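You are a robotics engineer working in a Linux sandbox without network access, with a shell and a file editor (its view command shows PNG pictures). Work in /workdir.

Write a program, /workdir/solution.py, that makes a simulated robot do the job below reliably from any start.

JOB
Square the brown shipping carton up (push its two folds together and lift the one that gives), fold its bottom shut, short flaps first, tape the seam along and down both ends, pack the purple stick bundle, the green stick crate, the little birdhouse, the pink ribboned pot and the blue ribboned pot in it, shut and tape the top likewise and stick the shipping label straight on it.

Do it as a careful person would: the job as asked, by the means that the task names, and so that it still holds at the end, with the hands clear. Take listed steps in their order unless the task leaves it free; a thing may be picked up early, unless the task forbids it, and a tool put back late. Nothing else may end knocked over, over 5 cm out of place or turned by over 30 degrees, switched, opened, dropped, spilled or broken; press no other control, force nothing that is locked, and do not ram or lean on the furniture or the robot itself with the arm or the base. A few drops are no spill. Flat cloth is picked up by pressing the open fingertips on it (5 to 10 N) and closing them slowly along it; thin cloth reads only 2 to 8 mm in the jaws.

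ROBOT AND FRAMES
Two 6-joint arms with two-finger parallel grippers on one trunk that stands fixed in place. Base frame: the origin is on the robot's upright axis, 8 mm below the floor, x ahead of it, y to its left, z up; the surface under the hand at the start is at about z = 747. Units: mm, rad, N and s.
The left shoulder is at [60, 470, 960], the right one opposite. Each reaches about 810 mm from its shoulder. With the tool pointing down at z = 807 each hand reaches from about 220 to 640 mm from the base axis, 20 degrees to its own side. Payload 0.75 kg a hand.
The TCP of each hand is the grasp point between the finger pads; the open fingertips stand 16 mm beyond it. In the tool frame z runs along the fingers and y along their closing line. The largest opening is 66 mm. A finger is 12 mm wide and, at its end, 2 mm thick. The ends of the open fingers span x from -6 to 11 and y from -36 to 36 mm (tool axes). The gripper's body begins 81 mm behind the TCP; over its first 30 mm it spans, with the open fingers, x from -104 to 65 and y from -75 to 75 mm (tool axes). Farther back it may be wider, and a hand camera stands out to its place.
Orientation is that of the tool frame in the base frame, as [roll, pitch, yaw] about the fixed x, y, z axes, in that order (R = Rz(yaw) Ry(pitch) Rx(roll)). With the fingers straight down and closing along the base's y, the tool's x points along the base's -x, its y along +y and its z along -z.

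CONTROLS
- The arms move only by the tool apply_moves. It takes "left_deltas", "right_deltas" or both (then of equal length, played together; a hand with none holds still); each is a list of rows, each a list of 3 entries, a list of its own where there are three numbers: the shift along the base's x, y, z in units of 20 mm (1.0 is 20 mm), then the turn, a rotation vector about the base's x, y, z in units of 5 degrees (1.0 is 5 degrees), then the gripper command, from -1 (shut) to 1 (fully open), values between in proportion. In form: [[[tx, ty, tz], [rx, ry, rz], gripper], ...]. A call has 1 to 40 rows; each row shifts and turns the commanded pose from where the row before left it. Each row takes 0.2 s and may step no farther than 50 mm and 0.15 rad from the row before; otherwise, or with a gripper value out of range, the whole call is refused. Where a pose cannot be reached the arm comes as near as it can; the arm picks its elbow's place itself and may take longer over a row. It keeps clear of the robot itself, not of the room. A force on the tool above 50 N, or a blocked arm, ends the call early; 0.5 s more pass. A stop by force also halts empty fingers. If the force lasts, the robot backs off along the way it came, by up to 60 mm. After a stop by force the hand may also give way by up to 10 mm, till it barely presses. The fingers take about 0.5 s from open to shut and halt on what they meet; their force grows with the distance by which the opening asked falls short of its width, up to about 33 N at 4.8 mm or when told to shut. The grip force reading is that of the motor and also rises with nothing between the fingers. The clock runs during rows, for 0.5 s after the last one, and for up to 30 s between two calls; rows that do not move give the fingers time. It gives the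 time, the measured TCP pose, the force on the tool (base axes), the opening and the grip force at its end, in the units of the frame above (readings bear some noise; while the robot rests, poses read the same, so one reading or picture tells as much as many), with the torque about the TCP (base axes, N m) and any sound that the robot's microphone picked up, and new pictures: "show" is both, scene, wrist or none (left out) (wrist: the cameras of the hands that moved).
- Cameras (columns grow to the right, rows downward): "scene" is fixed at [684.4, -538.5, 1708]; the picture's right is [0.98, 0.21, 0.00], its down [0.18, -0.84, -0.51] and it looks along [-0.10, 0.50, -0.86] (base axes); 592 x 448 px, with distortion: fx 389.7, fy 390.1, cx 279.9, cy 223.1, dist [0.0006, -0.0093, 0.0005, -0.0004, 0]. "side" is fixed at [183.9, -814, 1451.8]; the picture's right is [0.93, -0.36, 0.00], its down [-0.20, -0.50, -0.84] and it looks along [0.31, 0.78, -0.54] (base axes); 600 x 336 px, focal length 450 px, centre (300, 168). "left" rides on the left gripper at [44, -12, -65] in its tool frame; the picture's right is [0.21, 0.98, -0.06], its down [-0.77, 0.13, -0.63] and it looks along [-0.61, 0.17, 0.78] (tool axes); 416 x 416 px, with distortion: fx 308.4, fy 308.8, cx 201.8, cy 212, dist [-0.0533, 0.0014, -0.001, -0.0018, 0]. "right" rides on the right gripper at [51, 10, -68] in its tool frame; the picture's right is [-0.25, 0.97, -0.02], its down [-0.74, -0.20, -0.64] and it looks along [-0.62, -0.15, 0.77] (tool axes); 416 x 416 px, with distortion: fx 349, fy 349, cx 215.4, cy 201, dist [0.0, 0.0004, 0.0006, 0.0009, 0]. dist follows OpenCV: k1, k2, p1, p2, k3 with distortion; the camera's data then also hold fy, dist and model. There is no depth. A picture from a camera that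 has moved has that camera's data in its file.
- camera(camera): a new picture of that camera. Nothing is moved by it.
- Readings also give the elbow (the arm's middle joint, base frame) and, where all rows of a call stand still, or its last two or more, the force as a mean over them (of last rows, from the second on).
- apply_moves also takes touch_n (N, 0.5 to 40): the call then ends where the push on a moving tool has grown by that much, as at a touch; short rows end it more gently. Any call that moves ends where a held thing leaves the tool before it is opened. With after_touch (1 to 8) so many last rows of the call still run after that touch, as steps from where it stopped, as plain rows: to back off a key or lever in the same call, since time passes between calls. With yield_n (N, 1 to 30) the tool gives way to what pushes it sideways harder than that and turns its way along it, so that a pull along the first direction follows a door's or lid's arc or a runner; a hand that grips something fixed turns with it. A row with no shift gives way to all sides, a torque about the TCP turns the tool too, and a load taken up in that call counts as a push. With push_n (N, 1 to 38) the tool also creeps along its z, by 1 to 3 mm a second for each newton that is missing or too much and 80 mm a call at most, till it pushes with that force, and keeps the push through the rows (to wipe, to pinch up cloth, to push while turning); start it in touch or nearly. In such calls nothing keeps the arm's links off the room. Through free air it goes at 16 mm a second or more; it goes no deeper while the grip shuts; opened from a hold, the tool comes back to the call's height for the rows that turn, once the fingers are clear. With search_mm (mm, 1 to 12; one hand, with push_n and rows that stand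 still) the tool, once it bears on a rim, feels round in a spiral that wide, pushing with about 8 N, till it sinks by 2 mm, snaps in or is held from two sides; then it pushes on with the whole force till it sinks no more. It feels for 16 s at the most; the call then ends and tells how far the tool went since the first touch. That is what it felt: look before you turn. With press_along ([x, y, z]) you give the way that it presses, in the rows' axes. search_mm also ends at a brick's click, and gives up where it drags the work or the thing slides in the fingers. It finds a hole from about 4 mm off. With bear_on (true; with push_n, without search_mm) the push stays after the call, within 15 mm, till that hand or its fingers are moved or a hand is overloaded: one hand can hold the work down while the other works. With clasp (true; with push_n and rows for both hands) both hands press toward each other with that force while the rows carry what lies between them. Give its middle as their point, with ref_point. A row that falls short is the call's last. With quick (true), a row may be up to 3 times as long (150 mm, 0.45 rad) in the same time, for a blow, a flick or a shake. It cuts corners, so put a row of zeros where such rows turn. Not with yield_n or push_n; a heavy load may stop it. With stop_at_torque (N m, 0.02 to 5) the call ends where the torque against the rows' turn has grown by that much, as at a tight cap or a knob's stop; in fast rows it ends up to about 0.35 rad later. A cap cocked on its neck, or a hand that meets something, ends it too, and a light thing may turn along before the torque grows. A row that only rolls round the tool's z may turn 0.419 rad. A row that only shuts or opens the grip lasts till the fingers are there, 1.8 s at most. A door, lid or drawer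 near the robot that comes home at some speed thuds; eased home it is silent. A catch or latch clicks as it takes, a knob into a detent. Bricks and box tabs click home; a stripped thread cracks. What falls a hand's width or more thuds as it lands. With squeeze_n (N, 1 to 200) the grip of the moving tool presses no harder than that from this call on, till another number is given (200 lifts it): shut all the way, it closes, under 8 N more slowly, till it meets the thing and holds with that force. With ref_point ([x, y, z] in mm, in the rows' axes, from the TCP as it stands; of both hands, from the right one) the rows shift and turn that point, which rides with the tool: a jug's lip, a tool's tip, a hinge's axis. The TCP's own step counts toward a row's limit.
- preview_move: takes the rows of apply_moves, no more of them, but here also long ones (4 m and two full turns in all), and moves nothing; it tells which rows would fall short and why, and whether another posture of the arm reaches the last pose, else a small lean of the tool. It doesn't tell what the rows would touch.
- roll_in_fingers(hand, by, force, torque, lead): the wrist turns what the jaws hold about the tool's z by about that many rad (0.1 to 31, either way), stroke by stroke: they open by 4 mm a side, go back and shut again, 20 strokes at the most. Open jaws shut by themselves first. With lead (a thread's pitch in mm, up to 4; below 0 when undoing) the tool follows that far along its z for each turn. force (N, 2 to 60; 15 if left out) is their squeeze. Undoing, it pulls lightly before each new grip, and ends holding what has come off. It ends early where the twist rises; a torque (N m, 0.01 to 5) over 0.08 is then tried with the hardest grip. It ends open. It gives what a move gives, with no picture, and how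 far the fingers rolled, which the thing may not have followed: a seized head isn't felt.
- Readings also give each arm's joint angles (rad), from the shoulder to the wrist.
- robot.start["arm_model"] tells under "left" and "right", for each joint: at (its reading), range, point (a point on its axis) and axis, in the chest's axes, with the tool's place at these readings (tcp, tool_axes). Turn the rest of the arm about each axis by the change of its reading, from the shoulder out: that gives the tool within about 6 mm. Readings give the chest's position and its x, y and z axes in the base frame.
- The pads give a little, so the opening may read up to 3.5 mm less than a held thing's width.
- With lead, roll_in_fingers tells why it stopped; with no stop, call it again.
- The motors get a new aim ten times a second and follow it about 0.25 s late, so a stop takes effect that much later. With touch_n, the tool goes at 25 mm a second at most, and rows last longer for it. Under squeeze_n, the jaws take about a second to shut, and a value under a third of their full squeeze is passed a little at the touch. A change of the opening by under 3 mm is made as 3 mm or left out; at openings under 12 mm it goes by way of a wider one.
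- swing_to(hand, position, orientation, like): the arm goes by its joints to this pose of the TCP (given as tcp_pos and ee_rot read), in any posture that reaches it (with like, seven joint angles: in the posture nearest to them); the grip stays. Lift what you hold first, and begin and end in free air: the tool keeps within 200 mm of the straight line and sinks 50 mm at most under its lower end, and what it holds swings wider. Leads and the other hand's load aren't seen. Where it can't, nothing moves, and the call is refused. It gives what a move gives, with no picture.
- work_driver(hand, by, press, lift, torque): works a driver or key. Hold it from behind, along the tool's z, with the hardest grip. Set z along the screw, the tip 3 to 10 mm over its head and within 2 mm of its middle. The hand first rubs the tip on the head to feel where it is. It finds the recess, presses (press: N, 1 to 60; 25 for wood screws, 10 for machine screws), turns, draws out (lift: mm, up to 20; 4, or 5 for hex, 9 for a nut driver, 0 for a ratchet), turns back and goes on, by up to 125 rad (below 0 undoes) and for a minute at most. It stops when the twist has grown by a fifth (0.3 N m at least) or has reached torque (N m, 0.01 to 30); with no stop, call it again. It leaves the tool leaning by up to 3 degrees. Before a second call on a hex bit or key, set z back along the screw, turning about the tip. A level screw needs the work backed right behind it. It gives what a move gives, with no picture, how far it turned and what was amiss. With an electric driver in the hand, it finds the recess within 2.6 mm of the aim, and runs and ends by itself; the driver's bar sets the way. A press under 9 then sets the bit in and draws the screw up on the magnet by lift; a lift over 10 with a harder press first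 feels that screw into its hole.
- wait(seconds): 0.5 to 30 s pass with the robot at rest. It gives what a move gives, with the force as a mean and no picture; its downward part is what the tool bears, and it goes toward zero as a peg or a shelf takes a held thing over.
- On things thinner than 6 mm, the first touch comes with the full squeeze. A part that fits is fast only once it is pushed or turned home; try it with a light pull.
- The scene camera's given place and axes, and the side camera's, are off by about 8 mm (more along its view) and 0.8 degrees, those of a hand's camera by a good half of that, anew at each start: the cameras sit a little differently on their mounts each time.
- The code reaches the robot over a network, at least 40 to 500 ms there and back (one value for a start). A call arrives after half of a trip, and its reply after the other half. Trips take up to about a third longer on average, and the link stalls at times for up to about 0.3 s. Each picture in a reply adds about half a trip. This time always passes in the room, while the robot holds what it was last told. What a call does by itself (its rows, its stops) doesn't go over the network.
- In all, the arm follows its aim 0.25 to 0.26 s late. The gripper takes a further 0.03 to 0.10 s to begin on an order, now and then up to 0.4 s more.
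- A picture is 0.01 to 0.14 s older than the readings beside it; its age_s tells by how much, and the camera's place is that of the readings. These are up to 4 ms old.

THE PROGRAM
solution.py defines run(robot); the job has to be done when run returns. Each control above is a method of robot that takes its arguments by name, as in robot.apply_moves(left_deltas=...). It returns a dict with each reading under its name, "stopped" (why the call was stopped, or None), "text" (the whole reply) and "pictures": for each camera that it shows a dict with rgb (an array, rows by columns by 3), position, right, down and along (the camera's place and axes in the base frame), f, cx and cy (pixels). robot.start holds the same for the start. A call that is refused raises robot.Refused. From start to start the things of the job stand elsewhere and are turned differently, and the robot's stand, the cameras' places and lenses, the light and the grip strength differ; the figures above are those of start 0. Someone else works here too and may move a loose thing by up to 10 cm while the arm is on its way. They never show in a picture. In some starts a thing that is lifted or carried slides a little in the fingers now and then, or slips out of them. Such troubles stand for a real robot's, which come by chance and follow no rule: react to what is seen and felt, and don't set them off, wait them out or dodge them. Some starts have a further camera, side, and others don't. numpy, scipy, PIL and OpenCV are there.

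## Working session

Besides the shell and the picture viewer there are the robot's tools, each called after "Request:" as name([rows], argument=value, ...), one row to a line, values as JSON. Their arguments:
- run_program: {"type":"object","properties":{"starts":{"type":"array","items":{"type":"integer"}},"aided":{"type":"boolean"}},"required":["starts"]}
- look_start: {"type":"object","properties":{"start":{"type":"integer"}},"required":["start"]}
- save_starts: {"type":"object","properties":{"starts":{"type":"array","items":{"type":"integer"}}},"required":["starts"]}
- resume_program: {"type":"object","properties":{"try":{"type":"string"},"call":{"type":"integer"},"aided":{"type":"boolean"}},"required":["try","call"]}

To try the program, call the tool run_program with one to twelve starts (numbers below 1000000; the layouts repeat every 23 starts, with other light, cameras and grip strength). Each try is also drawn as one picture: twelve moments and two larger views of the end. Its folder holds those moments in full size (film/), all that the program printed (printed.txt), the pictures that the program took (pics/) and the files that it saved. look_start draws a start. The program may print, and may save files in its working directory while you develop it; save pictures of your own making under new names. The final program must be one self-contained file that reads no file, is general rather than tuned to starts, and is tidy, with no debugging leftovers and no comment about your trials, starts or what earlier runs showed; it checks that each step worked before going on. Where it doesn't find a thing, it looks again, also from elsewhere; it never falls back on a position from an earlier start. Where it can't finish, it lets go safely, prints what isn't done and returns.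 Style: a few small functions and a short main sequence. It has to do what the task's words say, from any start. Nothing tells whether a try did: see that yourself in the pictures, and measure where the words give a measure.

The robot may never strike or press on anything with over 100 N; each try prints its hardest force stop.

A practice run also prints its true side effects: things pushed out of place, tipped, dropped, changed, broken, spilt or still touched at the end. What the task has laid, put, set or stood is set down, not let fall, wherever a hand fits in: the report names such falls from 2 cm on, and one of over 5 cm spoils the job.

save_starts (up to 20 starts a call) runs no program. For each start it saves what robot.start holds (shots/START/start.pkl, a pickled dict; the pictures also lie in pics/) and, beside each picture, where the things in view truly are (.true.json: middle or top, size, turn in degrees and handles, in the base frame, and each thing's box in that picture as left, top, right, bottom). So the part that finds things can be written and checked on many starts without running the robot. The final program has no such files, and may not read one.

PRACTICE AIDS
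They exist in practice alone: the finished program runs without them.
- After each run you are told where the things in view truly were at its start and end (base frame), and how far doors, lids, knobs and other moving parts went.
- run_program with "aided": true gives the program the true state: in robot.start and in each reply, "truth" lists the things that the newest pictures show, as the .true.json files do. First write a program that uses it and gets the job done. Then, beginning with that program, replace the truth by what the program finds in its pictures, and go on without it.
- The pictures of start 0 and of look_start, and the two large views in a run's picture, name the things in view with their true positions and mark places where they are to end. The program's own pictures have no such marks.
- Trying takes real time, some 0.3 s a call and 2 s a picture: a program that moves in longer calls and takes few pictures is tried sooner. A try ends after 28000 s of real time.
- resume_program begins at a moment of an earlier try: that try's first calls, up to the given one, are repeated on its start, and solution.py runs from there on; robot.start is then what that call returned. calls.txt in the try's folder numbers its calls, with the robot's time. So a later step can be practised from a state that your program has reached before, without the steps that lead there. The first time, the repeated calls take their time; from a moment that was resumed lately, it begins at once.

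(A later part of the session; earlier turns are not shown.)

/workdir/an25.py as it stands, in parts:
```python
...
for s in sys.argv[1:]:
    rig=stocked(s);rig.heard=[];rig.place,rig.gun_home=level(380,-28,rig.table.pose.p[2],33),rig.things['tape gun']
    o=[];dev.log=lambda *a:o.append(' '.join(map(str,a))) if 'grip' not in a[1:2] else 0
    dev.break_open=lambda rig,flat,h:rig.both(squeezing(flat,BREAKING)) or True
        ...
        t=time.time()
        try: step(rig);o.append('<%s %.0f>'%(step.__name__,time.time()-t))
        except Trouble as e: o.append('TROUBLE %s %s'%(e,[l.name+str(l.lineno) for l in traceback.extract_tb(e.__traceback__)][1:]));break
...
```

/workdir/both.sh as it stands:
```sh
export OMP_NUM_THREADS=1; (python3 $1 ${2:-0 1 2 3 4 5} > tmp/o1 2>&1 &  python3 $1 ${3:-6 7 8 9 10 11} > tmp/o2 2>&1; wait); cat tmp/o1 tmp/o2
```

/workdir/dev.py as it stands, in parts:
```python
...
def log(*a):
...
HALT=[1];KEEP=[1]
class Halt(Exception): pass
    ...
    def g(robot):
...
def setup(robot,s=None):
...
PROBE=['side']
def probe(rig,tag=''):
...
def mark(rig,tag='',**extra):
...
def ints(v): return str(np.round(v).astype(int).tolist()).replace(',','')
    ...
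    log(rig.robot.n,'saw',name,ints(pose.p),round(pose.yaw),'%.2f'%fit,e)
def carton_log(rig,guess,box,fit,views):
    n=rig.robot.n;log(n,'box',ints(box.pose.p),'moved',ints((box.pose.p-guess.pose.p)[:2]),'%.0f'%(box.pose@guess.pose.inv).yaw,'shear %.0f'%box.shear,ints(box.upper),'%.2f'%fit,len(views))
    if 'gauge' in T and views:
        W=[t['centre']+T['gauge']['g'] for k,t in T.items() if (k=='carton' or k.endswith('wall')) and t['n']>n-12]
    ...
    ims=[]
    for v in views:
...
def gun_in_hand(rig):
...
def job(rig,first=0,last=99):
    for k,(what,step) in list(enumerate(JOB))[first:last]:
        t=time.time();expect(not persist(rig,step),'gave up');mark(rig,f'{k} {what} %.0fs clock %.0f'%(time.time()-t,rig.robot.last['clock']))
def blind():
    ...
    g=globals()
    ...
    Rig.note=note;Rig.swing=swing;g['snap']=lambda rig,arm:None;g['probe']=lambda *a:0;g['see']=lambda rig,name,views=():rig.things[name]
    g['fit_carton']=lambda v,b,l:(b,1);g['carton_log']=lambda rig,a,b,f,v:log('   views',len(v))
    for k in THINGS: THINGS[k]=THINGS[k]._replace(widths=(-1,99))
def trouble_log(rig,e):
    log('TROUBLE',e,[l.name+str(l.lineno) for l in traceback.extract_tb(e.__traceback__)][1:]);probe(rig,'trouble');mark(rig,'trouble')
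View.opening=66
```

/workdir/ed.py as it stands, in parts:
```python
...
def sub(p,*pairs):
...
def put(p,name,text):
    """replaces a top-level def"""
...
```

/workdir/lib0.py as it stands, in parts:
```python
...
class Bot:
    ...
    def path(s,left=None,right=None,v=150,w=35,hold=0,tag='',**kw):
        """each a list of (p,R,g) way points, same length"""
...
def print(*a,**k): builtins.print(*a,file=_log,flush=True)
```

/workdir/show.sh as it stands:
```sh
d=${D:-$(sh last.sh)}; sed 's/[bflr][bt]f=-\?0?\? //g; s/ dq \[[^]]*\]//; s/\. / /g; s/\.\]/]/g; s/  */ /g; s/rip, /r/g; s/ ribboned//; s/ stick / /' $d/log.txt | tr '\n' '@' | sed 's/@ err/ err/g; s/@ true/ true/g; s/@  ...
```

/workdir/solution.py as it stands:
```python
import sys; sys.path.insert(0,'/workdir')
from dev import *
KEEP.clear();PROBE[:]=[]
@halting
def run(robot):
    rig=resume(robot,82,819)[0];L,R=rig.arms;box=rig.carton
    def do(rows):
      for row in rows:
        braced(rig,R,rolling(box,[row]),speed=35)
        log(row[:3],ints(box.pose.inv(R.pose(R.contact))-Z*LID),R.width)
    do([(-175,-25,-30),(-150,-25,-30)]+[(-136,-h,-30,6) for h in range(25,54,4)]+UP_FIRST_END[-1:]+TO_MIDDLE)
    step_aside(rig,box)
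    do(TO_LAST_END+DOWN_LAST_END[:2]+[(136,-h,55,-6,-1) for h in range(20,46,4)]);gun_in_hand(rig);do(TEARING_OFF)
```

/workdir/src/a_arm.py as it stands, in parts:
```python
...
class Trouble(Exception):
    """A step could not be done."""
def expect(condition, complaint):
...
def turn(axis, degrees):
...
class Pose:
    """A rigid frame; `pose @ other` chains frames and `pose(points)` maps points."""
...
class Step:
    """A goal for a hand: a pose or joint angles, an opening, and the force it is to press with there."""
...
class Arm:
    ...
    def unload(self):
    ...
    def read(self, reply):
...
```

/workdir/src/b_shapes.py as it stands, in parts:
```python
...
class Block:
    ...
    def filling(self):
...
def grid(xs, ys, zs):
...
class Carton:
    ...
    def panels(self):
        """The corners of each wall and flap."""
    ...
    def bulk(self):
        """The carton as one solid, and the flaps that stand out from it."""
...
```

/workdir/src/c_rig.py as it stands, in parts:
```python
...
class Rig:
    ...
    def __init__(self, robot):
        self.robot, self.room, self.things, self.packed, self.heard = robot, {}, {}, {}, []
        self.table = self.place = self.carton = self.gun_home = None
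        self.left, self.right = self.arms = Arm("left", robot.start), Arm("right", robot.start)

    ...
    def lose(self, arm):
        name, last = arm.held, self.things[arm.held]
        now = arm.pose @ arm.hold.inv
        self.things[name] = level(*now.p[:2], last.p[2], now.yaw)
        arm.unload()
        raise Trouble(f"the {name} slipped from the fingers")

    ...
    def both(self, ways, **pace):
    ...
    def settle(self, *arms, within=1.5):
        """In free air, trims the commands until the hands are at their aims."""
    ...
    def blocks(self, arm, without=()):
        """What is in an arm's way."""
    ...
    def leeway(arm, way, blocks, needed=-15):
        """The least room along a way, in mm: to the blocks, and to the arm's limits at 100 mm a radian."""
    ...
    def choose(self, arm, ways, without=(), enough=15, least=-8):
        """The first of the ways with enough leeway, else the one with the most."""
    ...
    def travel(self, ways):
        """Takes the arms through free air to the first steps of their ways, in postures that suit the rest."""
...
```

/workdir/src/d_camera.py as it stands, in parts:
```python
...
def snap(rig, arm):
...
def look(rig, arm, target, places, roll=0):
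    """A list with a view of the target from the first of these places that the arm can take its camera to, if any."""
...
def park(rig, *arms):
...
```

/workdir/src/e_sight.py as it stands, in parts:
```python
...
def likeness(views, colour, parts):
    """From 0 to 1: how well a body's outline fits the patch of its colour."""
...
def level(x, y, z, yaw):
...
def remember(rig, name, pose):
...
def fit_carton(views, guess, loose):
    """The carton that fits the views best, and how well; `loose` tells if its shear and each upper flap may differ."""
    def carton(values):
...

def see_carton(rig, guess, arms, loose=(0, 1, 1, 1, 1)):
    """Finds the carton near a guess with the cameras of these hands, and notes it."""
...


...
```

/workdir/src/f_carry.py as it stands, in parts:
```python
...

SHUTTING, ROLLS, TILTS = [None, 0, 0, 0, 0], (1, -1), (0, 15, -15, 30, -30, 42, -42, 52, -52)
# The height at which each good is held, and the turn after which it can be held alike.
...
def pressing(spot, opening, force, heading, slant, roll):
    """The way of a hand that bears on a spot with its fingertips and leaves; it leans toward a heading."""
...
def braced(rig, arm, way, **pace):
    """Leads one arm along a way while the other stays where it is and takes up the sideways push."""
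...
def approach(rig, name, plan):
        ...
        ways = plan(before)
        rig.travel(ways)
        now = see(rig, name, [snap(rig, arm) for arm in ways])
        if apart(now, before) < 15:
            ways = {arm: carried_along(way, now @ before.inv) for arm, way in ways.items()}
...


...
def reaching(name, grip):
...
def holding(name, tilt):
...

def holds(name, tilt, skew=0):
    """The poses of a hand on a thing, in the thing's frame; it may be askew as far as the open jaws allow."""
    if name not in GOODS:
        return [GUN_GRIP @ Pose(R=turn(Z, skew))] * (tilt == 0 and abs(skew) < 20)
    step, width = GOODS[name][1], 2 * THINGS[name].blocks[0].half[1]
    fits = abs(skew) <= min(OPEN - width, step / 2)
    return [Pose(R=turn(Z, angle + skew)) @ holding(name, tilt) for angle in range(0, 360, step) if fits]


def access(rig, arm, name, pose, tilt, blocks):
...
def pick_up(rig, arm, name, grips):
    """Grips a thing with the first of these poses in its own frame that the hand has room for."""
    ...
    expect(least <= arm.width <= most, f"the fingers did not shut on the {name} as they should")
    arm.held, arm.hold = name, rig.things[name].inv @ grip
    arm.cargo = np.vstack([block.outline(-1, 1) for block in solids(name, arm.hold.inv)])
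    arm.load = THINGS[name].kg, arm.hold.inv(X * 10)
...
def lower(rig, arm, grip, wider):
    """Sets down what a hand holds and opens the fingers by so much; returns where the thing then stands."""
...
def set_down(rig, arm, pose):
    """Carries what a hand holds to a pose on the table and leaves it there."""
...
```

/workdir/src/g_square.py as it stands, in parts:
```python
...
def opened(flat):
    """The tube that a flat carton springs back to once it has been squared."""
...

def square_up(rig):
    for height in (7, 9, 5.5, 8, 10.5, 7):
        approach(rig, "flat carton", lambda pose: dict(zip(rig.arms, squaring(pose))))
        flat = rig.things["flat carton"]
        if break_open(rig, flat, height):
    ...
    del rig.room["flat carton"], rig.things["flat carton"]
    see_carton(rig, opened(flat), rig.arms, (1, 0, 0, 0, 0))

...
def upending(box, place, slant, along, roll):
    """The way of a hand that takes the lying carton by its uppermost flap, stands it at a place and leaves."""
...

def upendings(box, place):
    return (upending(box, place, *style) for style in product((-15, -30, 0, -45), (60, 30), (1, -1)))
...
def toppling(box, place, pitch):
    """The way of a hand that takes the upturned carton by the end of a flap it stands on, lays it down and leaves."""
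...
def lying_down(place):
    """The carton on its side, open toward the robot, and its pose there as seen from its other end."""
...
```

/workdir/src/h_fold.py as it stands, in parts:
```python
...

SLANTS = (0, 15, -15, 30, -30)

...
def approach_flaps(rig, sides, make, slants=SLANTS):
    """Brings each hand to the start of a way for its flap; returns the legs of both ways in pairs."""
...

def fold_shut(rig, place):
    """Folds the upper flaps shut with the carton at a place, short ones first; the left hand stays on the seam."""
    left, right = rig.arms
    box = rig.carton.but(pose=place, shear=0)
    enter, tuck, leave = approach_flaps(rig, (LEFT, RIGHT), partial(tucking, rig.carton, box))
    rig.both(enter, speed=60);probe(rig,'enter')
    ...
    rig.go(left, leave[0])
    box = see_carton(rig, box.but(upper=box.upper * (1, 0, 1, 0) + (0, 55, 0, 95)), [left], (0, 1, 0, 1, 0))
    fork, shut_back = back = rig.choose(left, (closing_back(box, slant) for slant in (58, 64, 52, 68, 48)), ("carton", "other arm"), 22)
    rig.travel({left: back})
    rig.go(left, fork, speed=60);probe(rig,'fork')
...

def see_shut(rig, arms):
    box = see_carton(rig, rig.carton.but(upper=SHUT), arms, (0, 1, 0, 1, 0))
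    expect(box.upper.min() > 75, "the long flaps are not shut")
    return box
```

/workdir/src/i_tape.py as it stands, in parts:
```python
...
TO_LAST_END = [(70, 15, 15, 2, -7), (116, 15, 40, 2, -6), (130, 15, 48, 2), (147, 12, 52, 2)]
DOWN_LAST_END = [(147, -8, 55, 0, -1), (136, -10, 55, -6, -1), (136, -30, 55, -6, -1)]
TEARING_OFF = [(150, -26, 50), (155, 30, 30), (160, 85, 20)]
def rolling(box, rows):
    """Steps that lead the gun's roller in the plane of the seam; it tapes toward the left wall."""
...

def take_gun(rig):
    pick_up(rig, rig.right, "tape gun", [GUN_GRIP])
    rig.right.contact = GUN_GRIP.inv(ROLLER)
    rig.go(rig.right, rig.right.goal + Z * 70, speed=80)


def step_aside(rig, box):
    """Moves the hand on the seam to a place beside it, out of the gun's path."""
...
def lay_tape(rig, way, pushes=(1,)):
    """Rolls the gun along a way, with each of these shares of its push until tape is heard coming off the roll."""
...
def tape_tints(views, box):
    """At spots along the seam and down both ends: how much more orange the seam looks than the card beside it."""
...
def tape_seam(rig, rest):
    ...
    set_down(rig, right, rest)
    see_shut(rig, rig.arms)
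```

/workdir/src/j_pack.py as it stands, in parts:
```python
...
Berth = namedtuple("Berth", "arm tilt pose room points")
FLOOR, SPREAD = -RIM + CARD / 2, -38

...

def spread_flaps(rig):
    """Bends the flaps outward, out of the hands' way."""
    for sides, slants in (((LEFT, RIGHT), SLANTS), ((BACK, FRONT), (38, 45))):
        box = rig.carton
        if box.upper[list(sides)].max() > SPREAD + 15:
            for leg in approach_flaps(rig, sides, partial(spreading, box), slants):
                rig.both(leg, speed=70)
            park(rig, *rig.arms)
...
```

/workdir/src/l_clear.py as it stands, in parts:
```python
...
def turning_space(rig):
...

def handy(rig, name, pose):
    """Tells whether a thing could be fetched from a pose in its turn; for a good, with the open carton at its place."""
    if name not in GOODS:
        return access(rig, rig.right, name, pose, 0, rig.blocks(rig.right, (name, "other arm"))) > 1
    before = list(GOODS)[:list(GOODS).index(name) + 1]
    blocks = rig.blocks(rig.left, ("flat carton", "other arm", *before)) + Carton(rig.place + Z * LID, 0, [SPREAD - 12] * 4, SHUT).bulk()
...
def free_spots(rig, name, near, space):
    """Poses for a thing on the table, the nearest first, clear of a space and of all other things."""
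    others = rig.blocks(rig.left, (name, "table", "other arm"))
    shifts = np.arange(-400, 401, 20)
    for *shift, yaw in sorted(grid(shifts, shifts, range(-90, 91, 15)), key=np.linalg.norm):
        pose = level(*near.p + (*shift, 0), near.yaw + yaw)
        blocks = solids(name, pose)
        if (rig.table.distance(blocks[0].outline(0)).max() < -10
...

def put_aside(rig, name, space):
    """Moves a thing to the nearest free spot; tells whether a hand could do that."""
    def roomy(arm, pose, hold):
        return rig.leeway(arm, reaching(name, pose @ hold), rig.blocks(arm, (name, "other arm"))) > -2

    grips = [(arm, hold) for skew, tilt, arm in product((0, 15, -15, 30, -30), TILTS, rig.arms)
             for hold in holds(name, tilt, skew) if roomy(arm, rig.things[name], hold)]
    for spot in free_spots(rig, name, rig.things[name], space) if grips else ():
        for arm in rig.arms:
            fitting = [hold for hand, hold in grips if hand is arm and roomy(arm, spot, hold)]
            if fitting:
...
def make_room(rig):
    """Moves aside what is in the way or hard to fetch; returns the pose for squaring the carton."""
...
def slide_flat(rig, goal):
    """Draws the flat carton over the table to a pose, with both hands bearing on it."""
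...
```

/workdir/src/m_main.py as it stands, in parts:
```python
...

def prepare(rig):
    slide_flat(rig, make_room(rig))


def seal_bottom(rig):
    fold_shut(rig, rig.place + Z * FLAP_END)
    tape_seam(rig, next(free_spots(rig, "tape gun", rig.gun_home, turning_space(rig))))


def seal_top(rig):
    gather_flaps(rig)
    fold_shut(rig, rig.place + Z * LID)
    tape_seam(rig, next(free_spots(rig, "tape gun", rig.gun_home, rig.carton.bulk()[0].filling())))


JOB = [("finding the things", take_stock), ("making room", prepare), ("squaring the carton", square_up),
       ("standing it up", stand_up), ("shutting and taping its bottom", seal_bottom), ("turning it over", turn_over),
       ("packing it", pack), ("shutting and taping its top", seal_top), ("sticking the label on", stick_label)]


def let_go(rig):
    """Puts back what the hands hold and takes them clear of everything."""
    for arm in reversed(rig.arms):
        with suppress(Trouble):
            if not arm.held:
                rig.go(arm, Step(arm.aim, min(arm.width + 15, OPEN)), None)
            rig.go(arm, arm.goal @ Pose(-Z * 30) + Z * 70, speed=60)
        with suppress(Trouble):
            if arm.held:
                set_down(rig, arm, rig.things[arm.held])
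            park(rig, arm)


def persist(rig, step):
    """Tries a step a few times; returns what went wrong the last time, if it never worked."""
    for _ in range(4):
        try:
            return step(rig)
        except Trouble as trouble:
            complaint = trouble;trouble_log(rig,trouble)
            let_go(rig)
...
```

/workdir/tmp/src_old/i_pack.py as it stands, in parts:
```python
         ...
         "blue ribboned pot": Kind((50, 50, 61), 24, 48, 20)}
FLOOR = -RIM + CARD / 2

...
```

```bash
cd /workdir && cp -r src src_old5 && python3 - <<'E'
from ed import *
sub('c_','self.carton = self.gun_home','self.carton = self.bound_for = self.gun_home',
'''        name, last = arm.held, self.things[arm.held]
        now = arm.pose @ arm.hold.inv
        self.things[name] = level(*now.p[:2], last.p[2], now.yaw)
''','''        name = arm.held
        if name in self.things:
            now = arm.pose @ arm.hold.inv;log('lost at',ints(now.p-self.things[name].p))
            remember(self, name, level(*now.p[:2], self.things[name].p[2], now.yaw))
''')
put('e_','see_carton','''
def view_carton(rig, guess, arms):
    middle = guess.bulk()[0].pose.p
    rig.carton, rig.room["carton"] = guess, guess.bulk()
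    return [view for arm, (ahead, aside) in product(arms, ((120, 220), (-80, 250))) for view in look(
        rig, arm, middle, [middle + (ahead - less, (aside + less / 2) * arm.side, 300 - less) for less in (0, 40, 80)])]


def see_carton(rig, guess, arms, loose=(0, 1, 1, 1, 1), others=()):
    """Finds the carton near a guess, or near one of some others, and notes it; returns these hands' views of it."""
    views = view_carton(rig, guess, arms)
    box, fit = max((fit_carton(views, one, loose) for one in (guess, *others)), key=lambda option: option[1]);carton_log(rig,guess,box,fit,views)
    expect(fit > 0.85, "the carton does not stand as it should")
    rig.carton, rig.room["carton"] = box, box.bulk()
    return views


def reach_carton(rig, ways):
    """Brings hands to the start of their ways and makes sure that the carton is still where it was seen."""
    rig.travel(ways)
    views = [snap(rig, arm) for arm in ways];carton_log(rig,rig.carton,rig.carton,likeness(views, CARDBOARD, rig.carton.panels()),views,'near')
    expect(likeness(views, CARDBOARD, rig.carton.panels()) > 0.6, "the carton is not where it was")
''')
sub('dev.py','def carton_log(rig,guess,box,fit,views):\n    n=rig.robot.n;log(','def carton_log(rig,guess,box,fit,views,tag=""):\n    n=rig.robot.n;log(n,"near %.2f"%fit) if tag else log(',"if 'gauge' in T and views:","if 'gauge' in T and views and not tag:",
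"g['carton_log']=lambda rig,a,b,f,v:log('   views',len(v))","g['carton_log']=lambda rig,a,b,f,v,t=0:t or len(v) in(2,4) or log('   views',len(v));g['likeness']=lambda *a:1;g['tape_tints']=lambda *a:np.ones(3)",
"expect(not persist(rig,step),'gave up')","persist(rig,step,rig.arms)")

put('f_','holds','''
def holds(name, tilt, skew=0):
    """The poses of a hand on a thing, in the thing's frame; it may be askew as far as the open jaws allow."""
    if name not in GOODS:
        return [GUN_GRIP @ Pose(R=turn(Z, skew))] * (tilt == 0 and abs(skew) < 20)
    step, width = GOODS[name][1], 2 * THINGS[name].blocks[0].half[1]
    fits = abs(skew) <= min(OPEN - width, step / 2)
    return [Pose(R=turn(Z, angle + skew)) @ holding(name, tilt) for angle in range(0, 360, step) if fits]
''')
sub('f_','''    arm.held, arm.hold = name, rig.things[name].inv @ grip
''','''    arm.held, arm.hold = name, GUN_GRIP if name == "tape gun" else rig.things[name].inv @ grip
''','''SHUTTING, ROLLS, TILTS = [None, 0, 0, 0, 0], (1, -1), (0, 15, -15, 30, -30, 42, -42, 52, -52)''','''SHUTTING, ROLLS = [None, 0, 0, 0, 0], (1, -1)
TILTS, SKEWS = (0, 15, -15, 30, -30, 42, -42, 52, -52), (0, 7, -7, 15, -15, 30, -30)''')

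sub('g_','''    see_carton(rig, opened(flat), rig.arms, (1, 0, 0, 0, 0))''','''    rig.bound_for = opened(flat)
    see_carton(rig, opened(flat), rig.arms, (1, 0, 0, 0, 0))''','''def square_up(rig):
''','''def square_up(rig):
    if rig.carton:
        return
''')
put('g_','stand_up','''
def carry_carton(rig, arm, way, end):
    expect(arm.width > 1, "the fingers missed the carton's flap")
    arm.held, rig.bound_for = "carton", end
    rig.go(arm, way, speed=70, rate=25)
    arm.held, rig.carton, rig.room["carton"] = None, end, end.bulk()


def stand_up(rig, leaving=()):
    """Stands the lying carton at its place; the right hand, if it holds it, leaves by this way."""
    left, right = rig.arms
    box = rig.carton
    if box.pose.R[2, 2] > 0.5:
        return
    place = rig.place + Z * (LID if box.lower.any() else FLAP_END)
    take, carry, leave = way = rig.choose(left, (upending(box, place, *style) for style in product((-15, -30, 0, -45), (60, 30), ROLLS)),
                                          ["carton"], 10)
    reach_carton(rig, {left: way})
    rig.go(left, take, speed=60);log(rig.robot.n,'flap',left.width)
    rig.go(right, leaving, speed=50)
    park(rig, right)
    carry_carton(rig, left, carry, box.but(pose=place, shear=box.shear / 2))
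    rig.go(left, leave, speed=70)
    see_carton(rig, rig.carton, rig.arms, (box.shear != 0, 1, 1, 1, 1))
''')
put('g_','upendings','')
put('g_','turn_over','''
def lay_down(rig):
    """Lays the upturned carton on its side with the right hand; returns the way by which that hand can leave it."""
    left, right = rig.arms
    box, (lying, toppled) = rig.carton, lying_down(rig.place)
    bear, lift = rig.choose(left, (pressing(box.pose((-60, 30, LID)), 30, 22, box.pose.yaw + 90, *style)
                                   for style in product((30, 15), ROLLS)), ["carton", "other arm"])
    near, take, lay, leave = rig.choose(right, (toppling(box, toppled, pitch) for pitch in (32, 38, 26)),
                                        ["carton", "table", "other arm"], 10)
    reach_carton(rig, {right: [near, take, lay, leave], left: [bear, lift]})
    rig.go(left, bear, speed=60)
    rig.go(right, near)
    rig.settle(right)
    braced(rig, right, take, speed=35);log(rig.robot.n,'topple',right.width)
    rig.go(left, lift)
    park(rig, left)
    carry_carton(rig, right, lay, lying)
    return leave


def turn_over(rig):
    stand_up(rig, () if rig.carton.lower.any() else lay_down(rig))
''')
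sub('g_','''    rig.bound_for = opened(flat)
    see_carton(rig, opened(flat), rig.arms, (1, 0, 0, 0, 0))''','''    rig.bound_for = opened(flat)
    see_carton(rig, opened(flat), rig.arms, (1, 0, 0, 0, 0))
    park(rig, rig.right)''')

sub('h_','''    rig.travel(ways)
    return zip(*ways.values())
''','''    reach_carton(rig, ways)
    return zip(*ways.values())


def bend_flaps(rig, sides, make, slants, angle):
    """Works two opposite flaps, after which they should rest at about this angle."""
    box = rig.carton
    rig.bound_for = box.but(upper=np.where(np.isin(range(4), sides), angle, box.upper))
    for leg in approach_flaps(rig, sides, partial(make, box), slants):
        rig.both(leg, speed=70)
    park(rig, *rig.arms)
    see_carton(rig, rig.bound_for, rig.arms)
''','''def fold_shut(rig, place):
    """Folds the upper flaps shut with the carton at a place, short ones first; the left hand stays on the seam."""
    left, right = rig.arms
    box = rig.carton.but(pose=place, shear=0)
''','''def fold_shut(rig):
    """Folds the upper flaps shut with the carton at its place, short ones first; the left hand stays on the seam."""
    left, right = rig.arms
    if rig.carton.upper[[BACK, FRONT]].max() > 15:
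        bend_flaps(rig, (BACK, FRONT), spreading, (38, 45), SPREAD)
    if rig.carton.upper[[BACK, FRONT]].min() < -22:
        bend_flaps(rig, (BACK, FRONT), gathering, (35, 45), -10)
    box = rig.carton.but(pose=rig.place + Z * (rig.carton.pose.p - rig.place.p), shear=0)
    rig.bound_for = box.but(upper=(47, 55, 47, 55))
''','''    box = see_carton(rig, box.but(upper=box.upper * (1, 0, 1, 0) + (0, 55, 0, 95)), [left], (0, 1, 0, 1, 0))
''','''    see_carton(rig, box.but(upper=box.upper * (1, 0, 1, 0) + (0, 55, 0, 95)), [left], (0, 1, 0, 1, 0))
    box = rig.carton
''','SLANTS = (0, 15, -15, 30, -30)','SLANTS, SPREAD = (0, 15, -15, 30, -30), -38')
put('h_','see_shut','''
def see_shut(rig, arms):
    views = see_carton(rig, rig.carton.but(upper=SHUT), arms, (0, 1, 0, 1, 0))
    expect(rig.carton.upper.min() > 75, "the long flaps are not shut")
    return views
''')

put('i_','take_gun','''
def take_gun(rig):
    pick_up(rig, rig.right, "tape gun", [hold for skew in SKEWS for hold in holds("tape gun", 0, skew)])
    rig.right.contact = GUN_GRIP.inv(ROLLER)
    rig.go(rig.right, rig.right.goal + Z * 70, speed=80)
''')
sub('i_','DOWN_LAST_END = [(147, -8, 55, 0, -1), (136, -10, 55, -6, -1), (136, -30, 55, -6, -1)]','ONTO_LAST_END = [(147, -6, 55, 0, -1), (136, -8, 55, -6, -1)]\nDOWN_LAST_END = [(136, height, 55, -6, -1) for height in range(-16, -46, -4)]')
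put('i_','tape_seam','''
def run_tape(rig):
    """Tapes up one end, along the seam that the left hand holds shut, and down the other end."""
    box, right = rig.carton, rig.right
    up, half, onward, onto, down, off = way = [
        rolling(box, rows) for rows in (UP_FIRST_END, TO_MIDDLE, TO_LAST_END, ONTO_LAST_END, DOWN_LAST_END, TEARING_OFF)]
    take_gun(rig)
    rig.travel({right: way});gun_in_hand(rig)
    lay_tape(rig, up, (1, 1.5, 2))
    lay_tape(rig, half)
    step_aside(rig, box)
    lay_tape(rig, onward)
    lay_tape(rig, onto, (1, 1.5, 2))
    for step in down:
        if box.pose.inv(right.pose(right.contact))[2] > LID - 32:
            braced(rig, right, Step(step.to, None, right.force), speed=35)
    log('   end',ints(box.pose.inv(right.pose(right.contact))-Z*LID));braced(rig, right, off, speed=35);gun_in_hand(rig)


def tape_seam(rig, space):
    """Tapes the seam, puts the gun back clear of a space and makes sure that the tape is all there."""
    left, right = rig.arms
    persist(rig, run_tape, [right])
    rig.go(left, left.goal, left.goal + Z * 60)
    put_back(rig, right, rig.gun_home, space)
    views = see_shut(rig, rig.arms);log('tints',ints(tape_tints(views, rig.carton)[[0,9,18,19,20,21,22]]*100) if views[0] else '')
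    expect(tape_tints(views, rig.carton).min() > 0.06, "the tape does not cover the seam and both ends")
''')
put('j_','spread_flaps','''
def spread_flaps(rig):
    """Bends the flaps outward, out of the hands' way."""
    for sides, slants in (((LEFT, RIGHT), SLANTS), ((BACK, FRONT), (38, 45))):
        if rig.carton.upper[list(sides)].max() > SPREAD + 15:
            bend_flaps(rig, sides, spreading, slants, SPREAD)
''')
put('j_','gather_flaps','')
sub('j_','FLOOR, SPREAD = -RIM + CARD / 2, -38','FLOOR = -RIM + CARD / 2')

sub('l_','''        return access(rig, rig.right, name, pose, 0, rig.blocks(rig.right, (name, "other arm"))) > 1
''','''        return any(roomy(rig, rig.right, name, pose @ hold) for skew in SKEWS for hold in holds(name, 0, skew))
''','''def handy(''','''def roomy(rig, arm, name, grip):
    return rig.leeway(arm, reaching(name, grip), rig.blocks(arm, (name, "other arm"))) > -2


def handy(''','''    shifts = np.arange(-400, 401, 20)
    for *shift, yaw in sorted(grid(shifts, shifts, range(-90, 91, 15)), key=np.linalg.norm):
        pose = level(*near.p + (*shift, 0), near.yaw + yaw)
''','''    shifts = 70 * np.sinh(np.linspace(-2.45, 2.45, 41))
    for *shift, arc in sorted(grid(shifts, shifts, shifts[8:33:2]), key=np.linalg.norm):
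        pose = level(*near.p + (*shift, 0), near.yaw + 0.6 * arc)
''','''    def roomy(arm, pose, hold):
        return rig.leeway(arm, reaching(name, pose @ hold), rig.blocks(arm, (name, "other arm"))) > -2

''','','product((0, 15, -15, 30, -30), TILTS','product(SKEWS, TILTS','roomy(arm, rig.things[name], hold)','roomy(rig, arm, name, rig.things[name] @ hold)','roomy(arm, spot, hold)','roomy(rig, arm, name, spot @ (hold if name in GOODS else GUN_GRIP))',
'''def put_aside(''','''def put_back(rig, arm, near, space):
    """Sets down what a hand holds at the nearest free spot to a pose."""
    for spot in free_spots(rig, arm.held, near, space):
        if roomy(rig, arm, arm.held, spot @ arm.hold):
            log('back',ints((spot.p-near.p)[:2]),round((spot@near.inv).yaw))
            return set_down(rig, arm, spot)
    raise Trouble(f"the {arm.held} finds no room on the table")


def put_aside(''')

s=open('src/m_main.py').read()
open('src/m_main.py','w').write(s[:s.index('def prepare')]+'''def prepare(rig):
    slide_flat(rig, make_room(rig))


def seal(rig):
    """Shuts and tapes the upper end of the carton; flaps that some tape holds shut are only taped anew."""
    if rig.carton.upper.min() > 75:
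        step_aside(rig, rig.carton)
    else:
        fold_shut(rig)
    tape_seam(rig, rig.carton.bulk()[0].filling() if rig.packed else turning_space(rig))


JOB = [("finding the things", take_stock), ("making room", prepare), ("squaring the carton", square_up),
       ("standing it up", stand_up), ("shutting and taping its bottom", seal), ("turning it over", turn_over),
       ("packing it", pack), ("shutting and taping its top", seal), ("sticking the label on", stick_label)]


def let_go(rig, arms):
    """Puts back what these hands hold and takes them clear of everything."""
    for arm in arms:
        with suppress(Trouble):
            if arm.held not in rig.things:
                arm.unload()
                rig.go(arm, Step(arm.aim, min(arm.width + 15, OPEN)), None)
            rig.go(arm, arm.goal @ Pose(-Z * 30) + Z * 70, speed=60)
    for arm in reversed(arms):
        with suppress(Trouble):
            if arm.held:
                set_down(rig, arm, rig.things[arm.held])
            park(rig, arm)


def persist(rig, step, arms, tries=4):
    """Does a step; after a mishap these hands get clear, find the carton anew and try again."""
    for attempt in range(1, tries + 1):
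        try:
            if attempt > 1 and rig.carton:
                see_carton(rig, rig.carton, arms, (rig.carton.shear != 0, 1, 1, 1, 1), [rig.bound_for])
            return step(rig)
        except Trouble:
            trouble_log(rig)
            let_go(rig, arms)
            if attempt == tries:
                raise


def run(robot):
    rig = Rig(robot)
    for k, (_, step) in enumerate(JOB):
        try:
            persist(rig, step, rig.arms)
        except Trouble as trouble:
            print(f"Stopped, as {trouble}. Not done: {', '.join(what for what, _ in JOB[k:])}.")
            return
    print("The carton is packed, taped and labelled.")
''')
sub('dev.py','def trouble_log(rig,e):\n','def trouble_log(rig):\n    e=sys.exc_info()[1];TROUBLES.append(e)\n',"probe(rig,'trouble');mark(rig,'trouble')","rig.robot.camera(camera='scene');mark(rig,'trouble')\n    if len(TROUBLES)>MOST[0]: raise Halt()\nTROUBLES=[];MOST=[5]")
sub('an25.py',"if 'grip' not in a[1:2] else 0","if not {'grip','flap','topple','   roller','   end','tints'}&set(map(str,a[:2])) else 0","rig.heard=[];","rig.heard=[];rig.bound_for=None;","o.append('<%s %.0f>'%(step.__name__,time.time()-t))","time.time()-t>8 and o.append('<%s %.0f>'%(step.__name__,time.time()-t))")
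E
cat > build.py <<'E'
"""src/*.py -> final.py without the practice calls"""
import ast,glob,re
DEV={'log','probe','seen_log','carton_log','keep','gun_in_hand','stowed_log','trouble_log','dump'}
src=''.join(open(f).read().rstrip('\n')+'\n' for f in sorted(glob.glob('/workdir/src/*.py')))
lines=src.split('\n');cuts=[]
for n in ast.walk(ast.parse(src)):
    if isinstance(n,ast.Expr):
        v=n.value.values[-1] if isinstance(n.value,ast.BoolOp) else n.value
        if isinstance(v,ast.Call) and getattr(v.func,'id','') in DEV: assert n.lineno==n.end_lineno;cuts.append((n.lineno-1,n.col_offset,n.end_col_offset))
for k,a,b in sorted(cuts,reverse=True):
    l=lines[k];head,tail=l[:a],l[b:]
    l=head[:-1]+tail if head.endswith(';') else head+tail.lstrip(';')
    lines[k]=l if l.strip() else None
out='\n'.join(l for l in lines if l is not None);compile(out,'final','exec');open('/workdir/final.py','w').write(out)
assert not DEV&set(re.findall(r'(?<![\w.])(\w+)\(',out)),DEV&set(re.findall(r'(?<![\w.])(\w+)\(',out))
print(out.count('\n'),'lines; long:',sum(len(l)>130 for l in out.split('\n')),'semicolons:',[l for l in out.split('\n') if re.search(r';\S',l)])
E
python3 build.py; sh both.sh an25.py | sed 's/; stowage \([0-9.]*\)[^;]*/; st \1/; s/aside //g; s/little //g'
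```

```text
1777 lines; long: 8 semicolons: []
0 flat to [465 80 753] -12; back [17 -56] -21; st 6.5; <pack 19>; back [0 0] 0
1 flat to [465 40 752] -6; back [0 -26] -10; st 6.5; <pack 17>; back [0 0] -10
2 flat to [430 80 735] 0; tape gun right [436 -189] to [530 -333] -21; <prep 8>; back [109 -17] -21; st 7.0; <pack 17>; back [36 -68] -10
3 flat to [430 100 753] 0; purple bundle left [474 262] to [474 307] -10; birdhouse left [617 60] to [625 86] -21; back [36 -56] 0; st 6.5; <pack 14>; back [0 0] 0
4 flat to [450 20 735] -12; purple bundle left [441 185] to [373 220] 21; birdhouse left [545 167] to [581 184] 0; back [9 -17] -10; st 6.5; <pack 16>; back [0 0] -10
5 flat to [430 100 733] 0; purple bundle left [633 139] to [607 195] 21; pink pot left [445 263] to [445 331] 0; back [9 -56] 0; st 6.5; <pack 18>; back [0 0] 0
6 flat to [430 -40 735] 0; purple bundle left [379 44] to [447 188] 10; green crate left [488 112] to [533 138] 0; birdhouse left [604 24] to [621 92] -10; back [0 9] 0; st 3.5; <pack 12>; back [0 9] 0
7 flat to [430 80 731] -6; purple bundle left [339 265] to [339 283] 10; back [46 -26] 10; st 7.5; <pack 17>; back [0 0] 0
8 flat to [465 20 744] -12; pink pot left [513 183] to [593 250] 0; green crate left [577 157] to [670 283] 48; blue pot left [291 123] to [245 169] 0; <prep 9>; back [0 -9] 0; st 6.5; <pack 17>; back [0 0] 0
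9 flat to [430 -40 737] 0; purple bundle right [648 -132] to [683 -320] 10; green crate left [444 120] to [444 188] 0; pink pot left [344 117] to [335 185] -10; <prep 14>; back [0 0] 0; st 5.5; <pack 15>; back [0 0] 0
10 flat to [465 40 747] -12; back [0 -36] 0; st 5.5; <pack 16>; back [0 0] 0
11 flat to [465 120 740] 0; tape gun right [435 -253] to [435 -321] -21; back [109 46] 10; st 6.5; <pack 17>; back [0 0] 0
```

```bash
cd /workdir && cat > whole.py <<'E'
import sys; sys.path.insert(0,'/workdir')
from dev import *
KEEP.clear();PROBE[:]=[]
@halting
def run(robot):
    job(setup(robot))
E
cp whole.py solution.py; cat > brief.py <<'E'
"""brief.py TRY [pattern]: the telling lines of each start's log"""
import sys,glob,re
pat=sys.argv[2] if len(sys.argv)>2 else 'TROUBLE|STOP|HALT|lost|REFUSED'
for d in sorted(glob.glob('/workdir/runs/%03d_*'%int(sys.argv[1])),key=lambda d:int(d.split('start')[1])):
    try: L=open(d+'/log.txt').read().split('\n')
    except OSError: L=[]
    m=[l.split()[2:4] for l in L if l.startswith('== mark') and 'trouble' not in l]
    o=[]
    for k,l in enumerate(L):
        if re.search(pat,l):
            if l.startswith('TROUBLE'): l='@'+next((x.split()[2] for x in L[k:k+3] if x.startswith('== mark')),'')+l[7:]
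            o.append(re.sub(r"['\[\],]|; the commanded.*| ribboned| stick|the ",'',re.sub(' +',' ',l.strip()))[:150])
    print(d.split('start')[1],'done' if m and m[-1][1:]==['8'] else m[-1:], '; '.join(o),open(d+'/printed.txt').read()[-300:].strip())
E
```

```text
(no output)
```

Request:
run_program(starts=[12,13,14,15,16,17,18,19,20,21,22,7], aided=true)

```text
start 12: the program ran to its end; ended at 540 s after 294 calls; force stops 1, the hardest at 50 N; side effects: pc carton is still touched; pc carton right is still touched; pc carton back is still touched; pc carton left is still touched; picture: runs/086_start12/film.png
truly, at the start (base frame, mm): brown shipping carton middle [411.0, -45.0, 736.0], turned -89.0 degrees; purple stick bundle middle [348.0, 142.0, 747.0], turned -1.0 degrees; brown shipping carton inside top [366.0, -46.0, 823.0], turned -89.0 degrees; green stick crate middle [478.0, 143.0, 751.0], turned 172.0 degrees; little birdhouse middle [693.0, 225.0, 766.0], turned 152.0 degrees; pink ribboned pot middle [613.0, 132.0, 765.0], turned 163.0 degrees; blue ribboned pot middle [479.0, 243.0, 765.0], turned -62.0 degrees; shipping label middle [658.0, -422.0, 810.0], turned -87.0 degrees; brown shipping carton front bottom flap middle [317.0, -46.0, 736.0], turned to 0.0 degrees (shut 90.0, open 0.0); brown shipping carton left bottom flap middle [320.0, -11.0, 743.0], turned to 0.0 degrees (shut 90.0, open 0.0); brown shipping carton back bottom flap middle [318.0, -216.0, 746.0], turned to 0.0 degrees (shut 90.0, open 0.0); brown shipping carton left wall middle [410.0, -10.0, 743.0], turned to 2.0 degrees (shut 90.0, open 0.0); brown shipping carton back wall middle [412.0, -215.0, 746.0], turned to 178.0 degrees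 (shut 90.0, open 0.0); brown shipping carton right bottom flap middle [323.0, -251.0, 739.0], turned to -0.0 degrees (shut 90.0, open 0.0); brown shipping carton right wall middle [413.0, -251.0, 739.0], turned to 2.0 degrees (shut 90.0, open 0.0); brown shipping carton front top flap middle [505.0, -45.0, 736.0], turned to 0.0 degrees (shut 90.0, open 0.0)
truly, at the end (base frame, mm): brown shipping carton middle [421.0, -52.0, 742.0], turned -90.0 degrees; purple stick bundle middle [378.0, 211.0, 747.0], turned 10.0 degrees; brown shipping carton inside top [377.0, -48.0, 829.0], turned -90.0 degrees; green stick crate middle [522.0, 151.0, 751.0], turned 172.0 degrees; little birdhouse middle [693.0, 225.0, 766.0], turned 152.0 degrees; pink ribboned pot middle [613.0, 132.0, 765.0], turned 163.0 degrees; blue ribboned pot middle [479.0, 243.0, 765.0], turned -62.0 degrees; shipping label middle [658.0, -422.0, 810.0], turned -87.0 degrees; brown shipping carton left wall middle [421.0, -16.0, 754.0], turned to 6.7 degrees (shut 90.0, open 0.0); brown shipping carton right wall middle [423.0, -256.0, 763.0], turned to 6.7 degrees (shut 90.0, open 0.0); red tape gun middle [424.0, -476.0, 764.0], turned 43.0 degrees; brown shipping carton left top flap middle [511.0, -15.0, 754.0], turned to 0.0 degrees (shut 90.0, open 0.0); brown shipping carton back wall middle [422.0, -219.0, 775.0], turned to 173.3 degrees (shut 90.0, open 0.0); brown shipping carton right bottom flap middle [333.0, -257.0, 762.0], turned to 0.0 degrees (shut 90.0, open 0.0); brown shipping carton left bottom flap middle [331.0, -16.0, 754.0], turned to 0.0 degrees (shut 90.0, open 0.0); brown shipping carton right top flap middle [513.0, -255.0, 762.0], turned to 0.0 degrees (shut 90.0,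 open 0.0)
truly, parts that move: brown shipping carton front bottom flap turns from 90 (shut) to 0 (open) degrees: 0 at the start, 0 to 0 on the way, -0 at the end; brown shipping carton left bottom flap turns from 90 (shut) to 0 (open) degrees: 0 at the start, 0 to 0 on the way, 0 at the end; brown shipping carton back bottom flap turns from 90 (shut) to 0 (open) degrees: 0 at the start, 0 to 0 on the way, 0 at the end; brown shipping carton left wall turns from 90 (shut) to 0 (open) degrees: 2 at the start, 2 to 8.3 on the way, 6.7 at the end; brown shipping carton back wall turns from 90 (shut) to 0 (open) degrees: 178 at the start, 171.7 to 178 on the way, 173.3 at the end; brown shipping carton right bottom flap turns from 90 (shut) to 0 (open) degrees: -0 at the start, -0 to -0 on the way, 0 at the end; brown shipping carton right wall turns from 90 (shut) to 0 (open) degrees: 2 at the start, 2 to 8.3 on the way, 6.7 at the end; brown shipping carton front top flap turns from 90 (shut) to 0 (open) degrees: 0 at the start, 0 to 0 on the way, 0 at the end

start 13: the program ran to its end; ended at 2254 s after 965 calls; force stops 0; side effects: none; picture: runs/086_start13/film.png
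truly, at the start (base frame, mm): brown shipping carton middle [444.0, 91.0, 750.0], turned -79.0 degrees; purple stick bundle middle [652.0, 373.0, 760.0], turned 122.0 degrees; brown shipping carton inside top [400.0, 83.0, 837.0], turned -79.0 degrees; green stick crate middle [414.0, 322.0, 764.0], turned -8.0 degrees; little birdhouse middle [365.0, 420.0, 779.0], turned -122.0 degrees; pink ribboned pot middle [509.0, 397.0, 779.0], turned 141.0 degrees; blue ribboned pot middle [548.0, 270.0, 779.0], turned -89.0 degrees; shipping label middle [711.0, -287.0, 824.0], turned -47.0 degrees; brown shipping carton back bottom flap middle [384.0, -93.0, 760.0], turned to 0.0 degrees (shut 90.0, open 0.0); brown shipping carton right bottom flap middle [394.0, -127.0, 753.0], turned to -0.0 degrees (shut 90.0, open 0.0); brown shipping carton front bottom flap middle [352.0, 74.0, 750.0], turned to 0.0 degrees (shut 90.0, open 0.0); brown shipping carton back wall middle [476.0, -75.0, 760.0], turned to 178.0 degrees (shut 90.0, open 0.0); brown shipping carton left bottom flap middle [349.0, 109.0, 757.0], turned to 0.0 degrees (shut 90.0, open 0.0); brown shipping carton left wall middle [438.0, 126.0, 757.0], turned to 2.0 degrees (shut 90.0, open 0.0); brown shipping carton back top flap middle [568.0, -58.0, 760.0], turned to 0.0 degrees (shut 90.0, open 0.0); brown shipping carton right top flap middle [571.0, -93.0, 753.0], turned to -0.0 degrees (shut 90.0, open 0.0)
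truly, at the end (base frame, mm): brown shipping carton middle [465.0, 29.0, 801.0], turned -43.0 degrees; purple stick bundle middle [358.0, -13.0, 767.0], turned -15.0 degrees; brown shipping carton inside top [406.0, -34.0, 756.0], turned -43.0 degrees; green stick crate middle [429.0, -96.0, 771.0], turned -73.0 degrees; little birdhouse middle [377.0, 40.0, 787.0], turned -91.0 degrees; pink ribboned pot middle [365.0, -65.0, 784.0], turned -167.0 degrees; blue ribboned pot middle [478.0, -30.0, 786.0], turned -72.0 degrees; shipping label middle [711.0, -287.0, 824.0], turned -47.0 degrees; brown shipping carton right top flap middle [464.0, -88.0, 849.0], turned to 87.5 degrees (shut 90.0, open 0.0); brown shipping carton left top flap middle [348.0, 19.0, 849.0], turned to 87.5 degrees (shut 90.0, open 0.0); brown shipping carton back top flap middle [370.0, -73.0, 878.0], turned to 52.0 degrees (shut 90.0, open 0.0); brown shipping carton front top flap middle [442.0, 4.0, 878.0], turned to 52.1 degrees (shut 90.0, open 0.0); brown shipping carton right wall middle [495.0, -117.0, 801.0], turned to 90.0 degrees (shut 90.0, open 0.0); brown shipping carton left wall middle [317.0, 48.0, 801.0], turned to 90.0 degrees (shut 90.0, open 0.0); brown shipping carton back wall middle [347.0, -98.0, 801.0], turned to 90.0 degrees (shut 90.0, open 0.0); brown shipping carton right bottom flap middle [464.0, -88.0, 754.0], turned to 89.7 degrees (shut 90.0, open 0.0)
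truly, parts that move: brown shipping carton back bottom flap turns from 90 (shut) to 0 (open) degrees: 0 at the start, -3.9 to 90.3 on the way, 90 at the end; brown shipping carton right bottom flap turns from 90 (shut) to 0 (open) degrees: -0 at the start, -0 to 97.4 on the way, 89.7 at the end; brown shipping carton front bottom flap turns from 90 (shut) to 0 (open) degrees: 0 at the start, 0 to 90.3 on the way, 90 at the end; brown shipping carton back wall turns from 90 (shut) to 0 (open) degrees: 178 at the start, 90 to 178 on the way, 90 at the end; brown shipping carton left bottom flap turns from 90 (shut) to 0 (open) degrees: 0 at the start, 0 to 95.6 on the way, 89.7 at the end; brown shipping carton left wall turns from 90 (shut) to 0 (open) degrees: 2 at the start, 2 to 90 on the way, 90 at the end; brown shipping carton back top flap turns from 90 (shut) to 0 (open) degrees: 0 at the start, -82.8 to 90.3 on the way, 52 at the end; brown shipping carton right top flap turns from 90 (shut) to 0 (open) degrees: -0 at the start, -80.6 to 97.8 on the way, 87.5 at the end

start 14: the program ran to its end; ended at 646 s after 322 calls; force stops 1, the hardest at 50 N; side effects: pc carton is still touched; pc carton right is still touched; pc carton left bottom is still touched; pc carton right bottom is still touched; picture: runs/086_start14/film.png
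truly, at the start (base frame, mm): brown shipping carton middle [386.0, 37.0, 732.0], turned -91.0 degrees; purple stick bundle middle [316.0, 257.0, 742.0], turned -125.0 degrees; brown shipping carton inside top [341.0, 38.0, 819.0], turned -91.0 degrees; green stick crate middle [396.0, 263.0, 746.0], turned -105.0 degrees; little birdhouse middle [528.0, 343.0, 761.0], turned 27.0 degrees; pink ribboned pot middle [372.0, 377.0, 761.0], turned 89.0 degrees; blue ribboned pot middle [613.0, 141.0, 761.0], turned -29.0 degrees; shipping label middle [611.0, -391.0, 806.0], turned -98.0 degrees; brown shipping carton back bottom flap middle [288.0, -130.0, 742.0], turned to 0.0 degrees (shut 90.0, open 0.0); brown shipping carton back wall middle [382.0, -132.0, 742.0], turned to 178.0 degrees (shut 90.0, open 0.0); brown shipping carton front bottom flap middle [292.0, 40.0, 732.0], turned to 0.0 degrees (shut 90.0, open 0.0); brown shipping carton left bottom flap middle [297.0, 75.0, 739.0], turned to 0.0 degrees (shut 90.0, open 0.0); brown shipping carton left wall middle [387.0, 72.0, 739.0], turned to 2.0 degrees (shut 90.0, open 0.0); brown shipping carton back top flap middle [475.0, -135.0, 742.0], turned to 0.0 degrees (shut 90.0, open 0.0); brown shipping carton front top flap middle [479.0, 35.0, 732.0], turned to 0.0 degrees (shut 90.0, open 0.0); brown shipping carton left top flap middle [476.0, 70.0, 739.0], turned to 0.0 degrees (shut 90.0, open 0.0)
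truly, at the end (base frame, mm): brown shipping carton middle [257.0, -14.0, 867.0], turned -47.0 degrees; purple stick bundle middle [316.0, 257.0, 742.0], turned -125.0 degrees; brown shipping carton inside top [320.0, 46.0, 911.0], turned -47.0 degrees; green stick crate middle [396.0, 263.0, 746.0], turned -105.0 degrees; little birdhouse middle [528.0, 343.0, 761.0], turned 27.0 degrees; pink ribboned pot middle [372.0, 377.0, 761.0], turned 89.0 degrees; blue ribboned pot middle [636.0, 144.0, 761.0], turned -28.0 degrees; shipping label middle [611.0, -391.0, 806.0], turned -98.0 degrees; brown shipping carton right bottom flap middle [421.0, -71.0, 955.0], turned to -14.0 degrees (shut 90.0, open 0.0); brown shipping carton right wall middle [416.0, -62.0, 867.0], turned to 75.1 degrees (shut 90.0, open 0.0); brown shipping carton back bottom flap middle [409.0, 69.0, 960.0], turned to 0.9 degrees (shut 90.0, open 0.0); brown shipping carton left bottom flap middle [254.0, 110.0, 956.0], turned to 10.8 degrees (shut 90.0, open 0.0); brown shipping carton right top flap middle [416.0, -63.0, 777.0], turned to -1.2 degrees (shut 90.0, open 0.0); brown shipping carton back wall middle [409.0, 69.0, 866.0], turned to 104.9 degrees (shut 90.0, open 0.0); brown shipping carton front bottom flap middle [256.0, -14.0, 961.0], turned to -1.4 degrees (shut 90.0, open 0.0); brown shipping carton left wall middle [250.0, 117.0, 867.0], turned to 75.1 degrees (shut 90.0, open 0.0)
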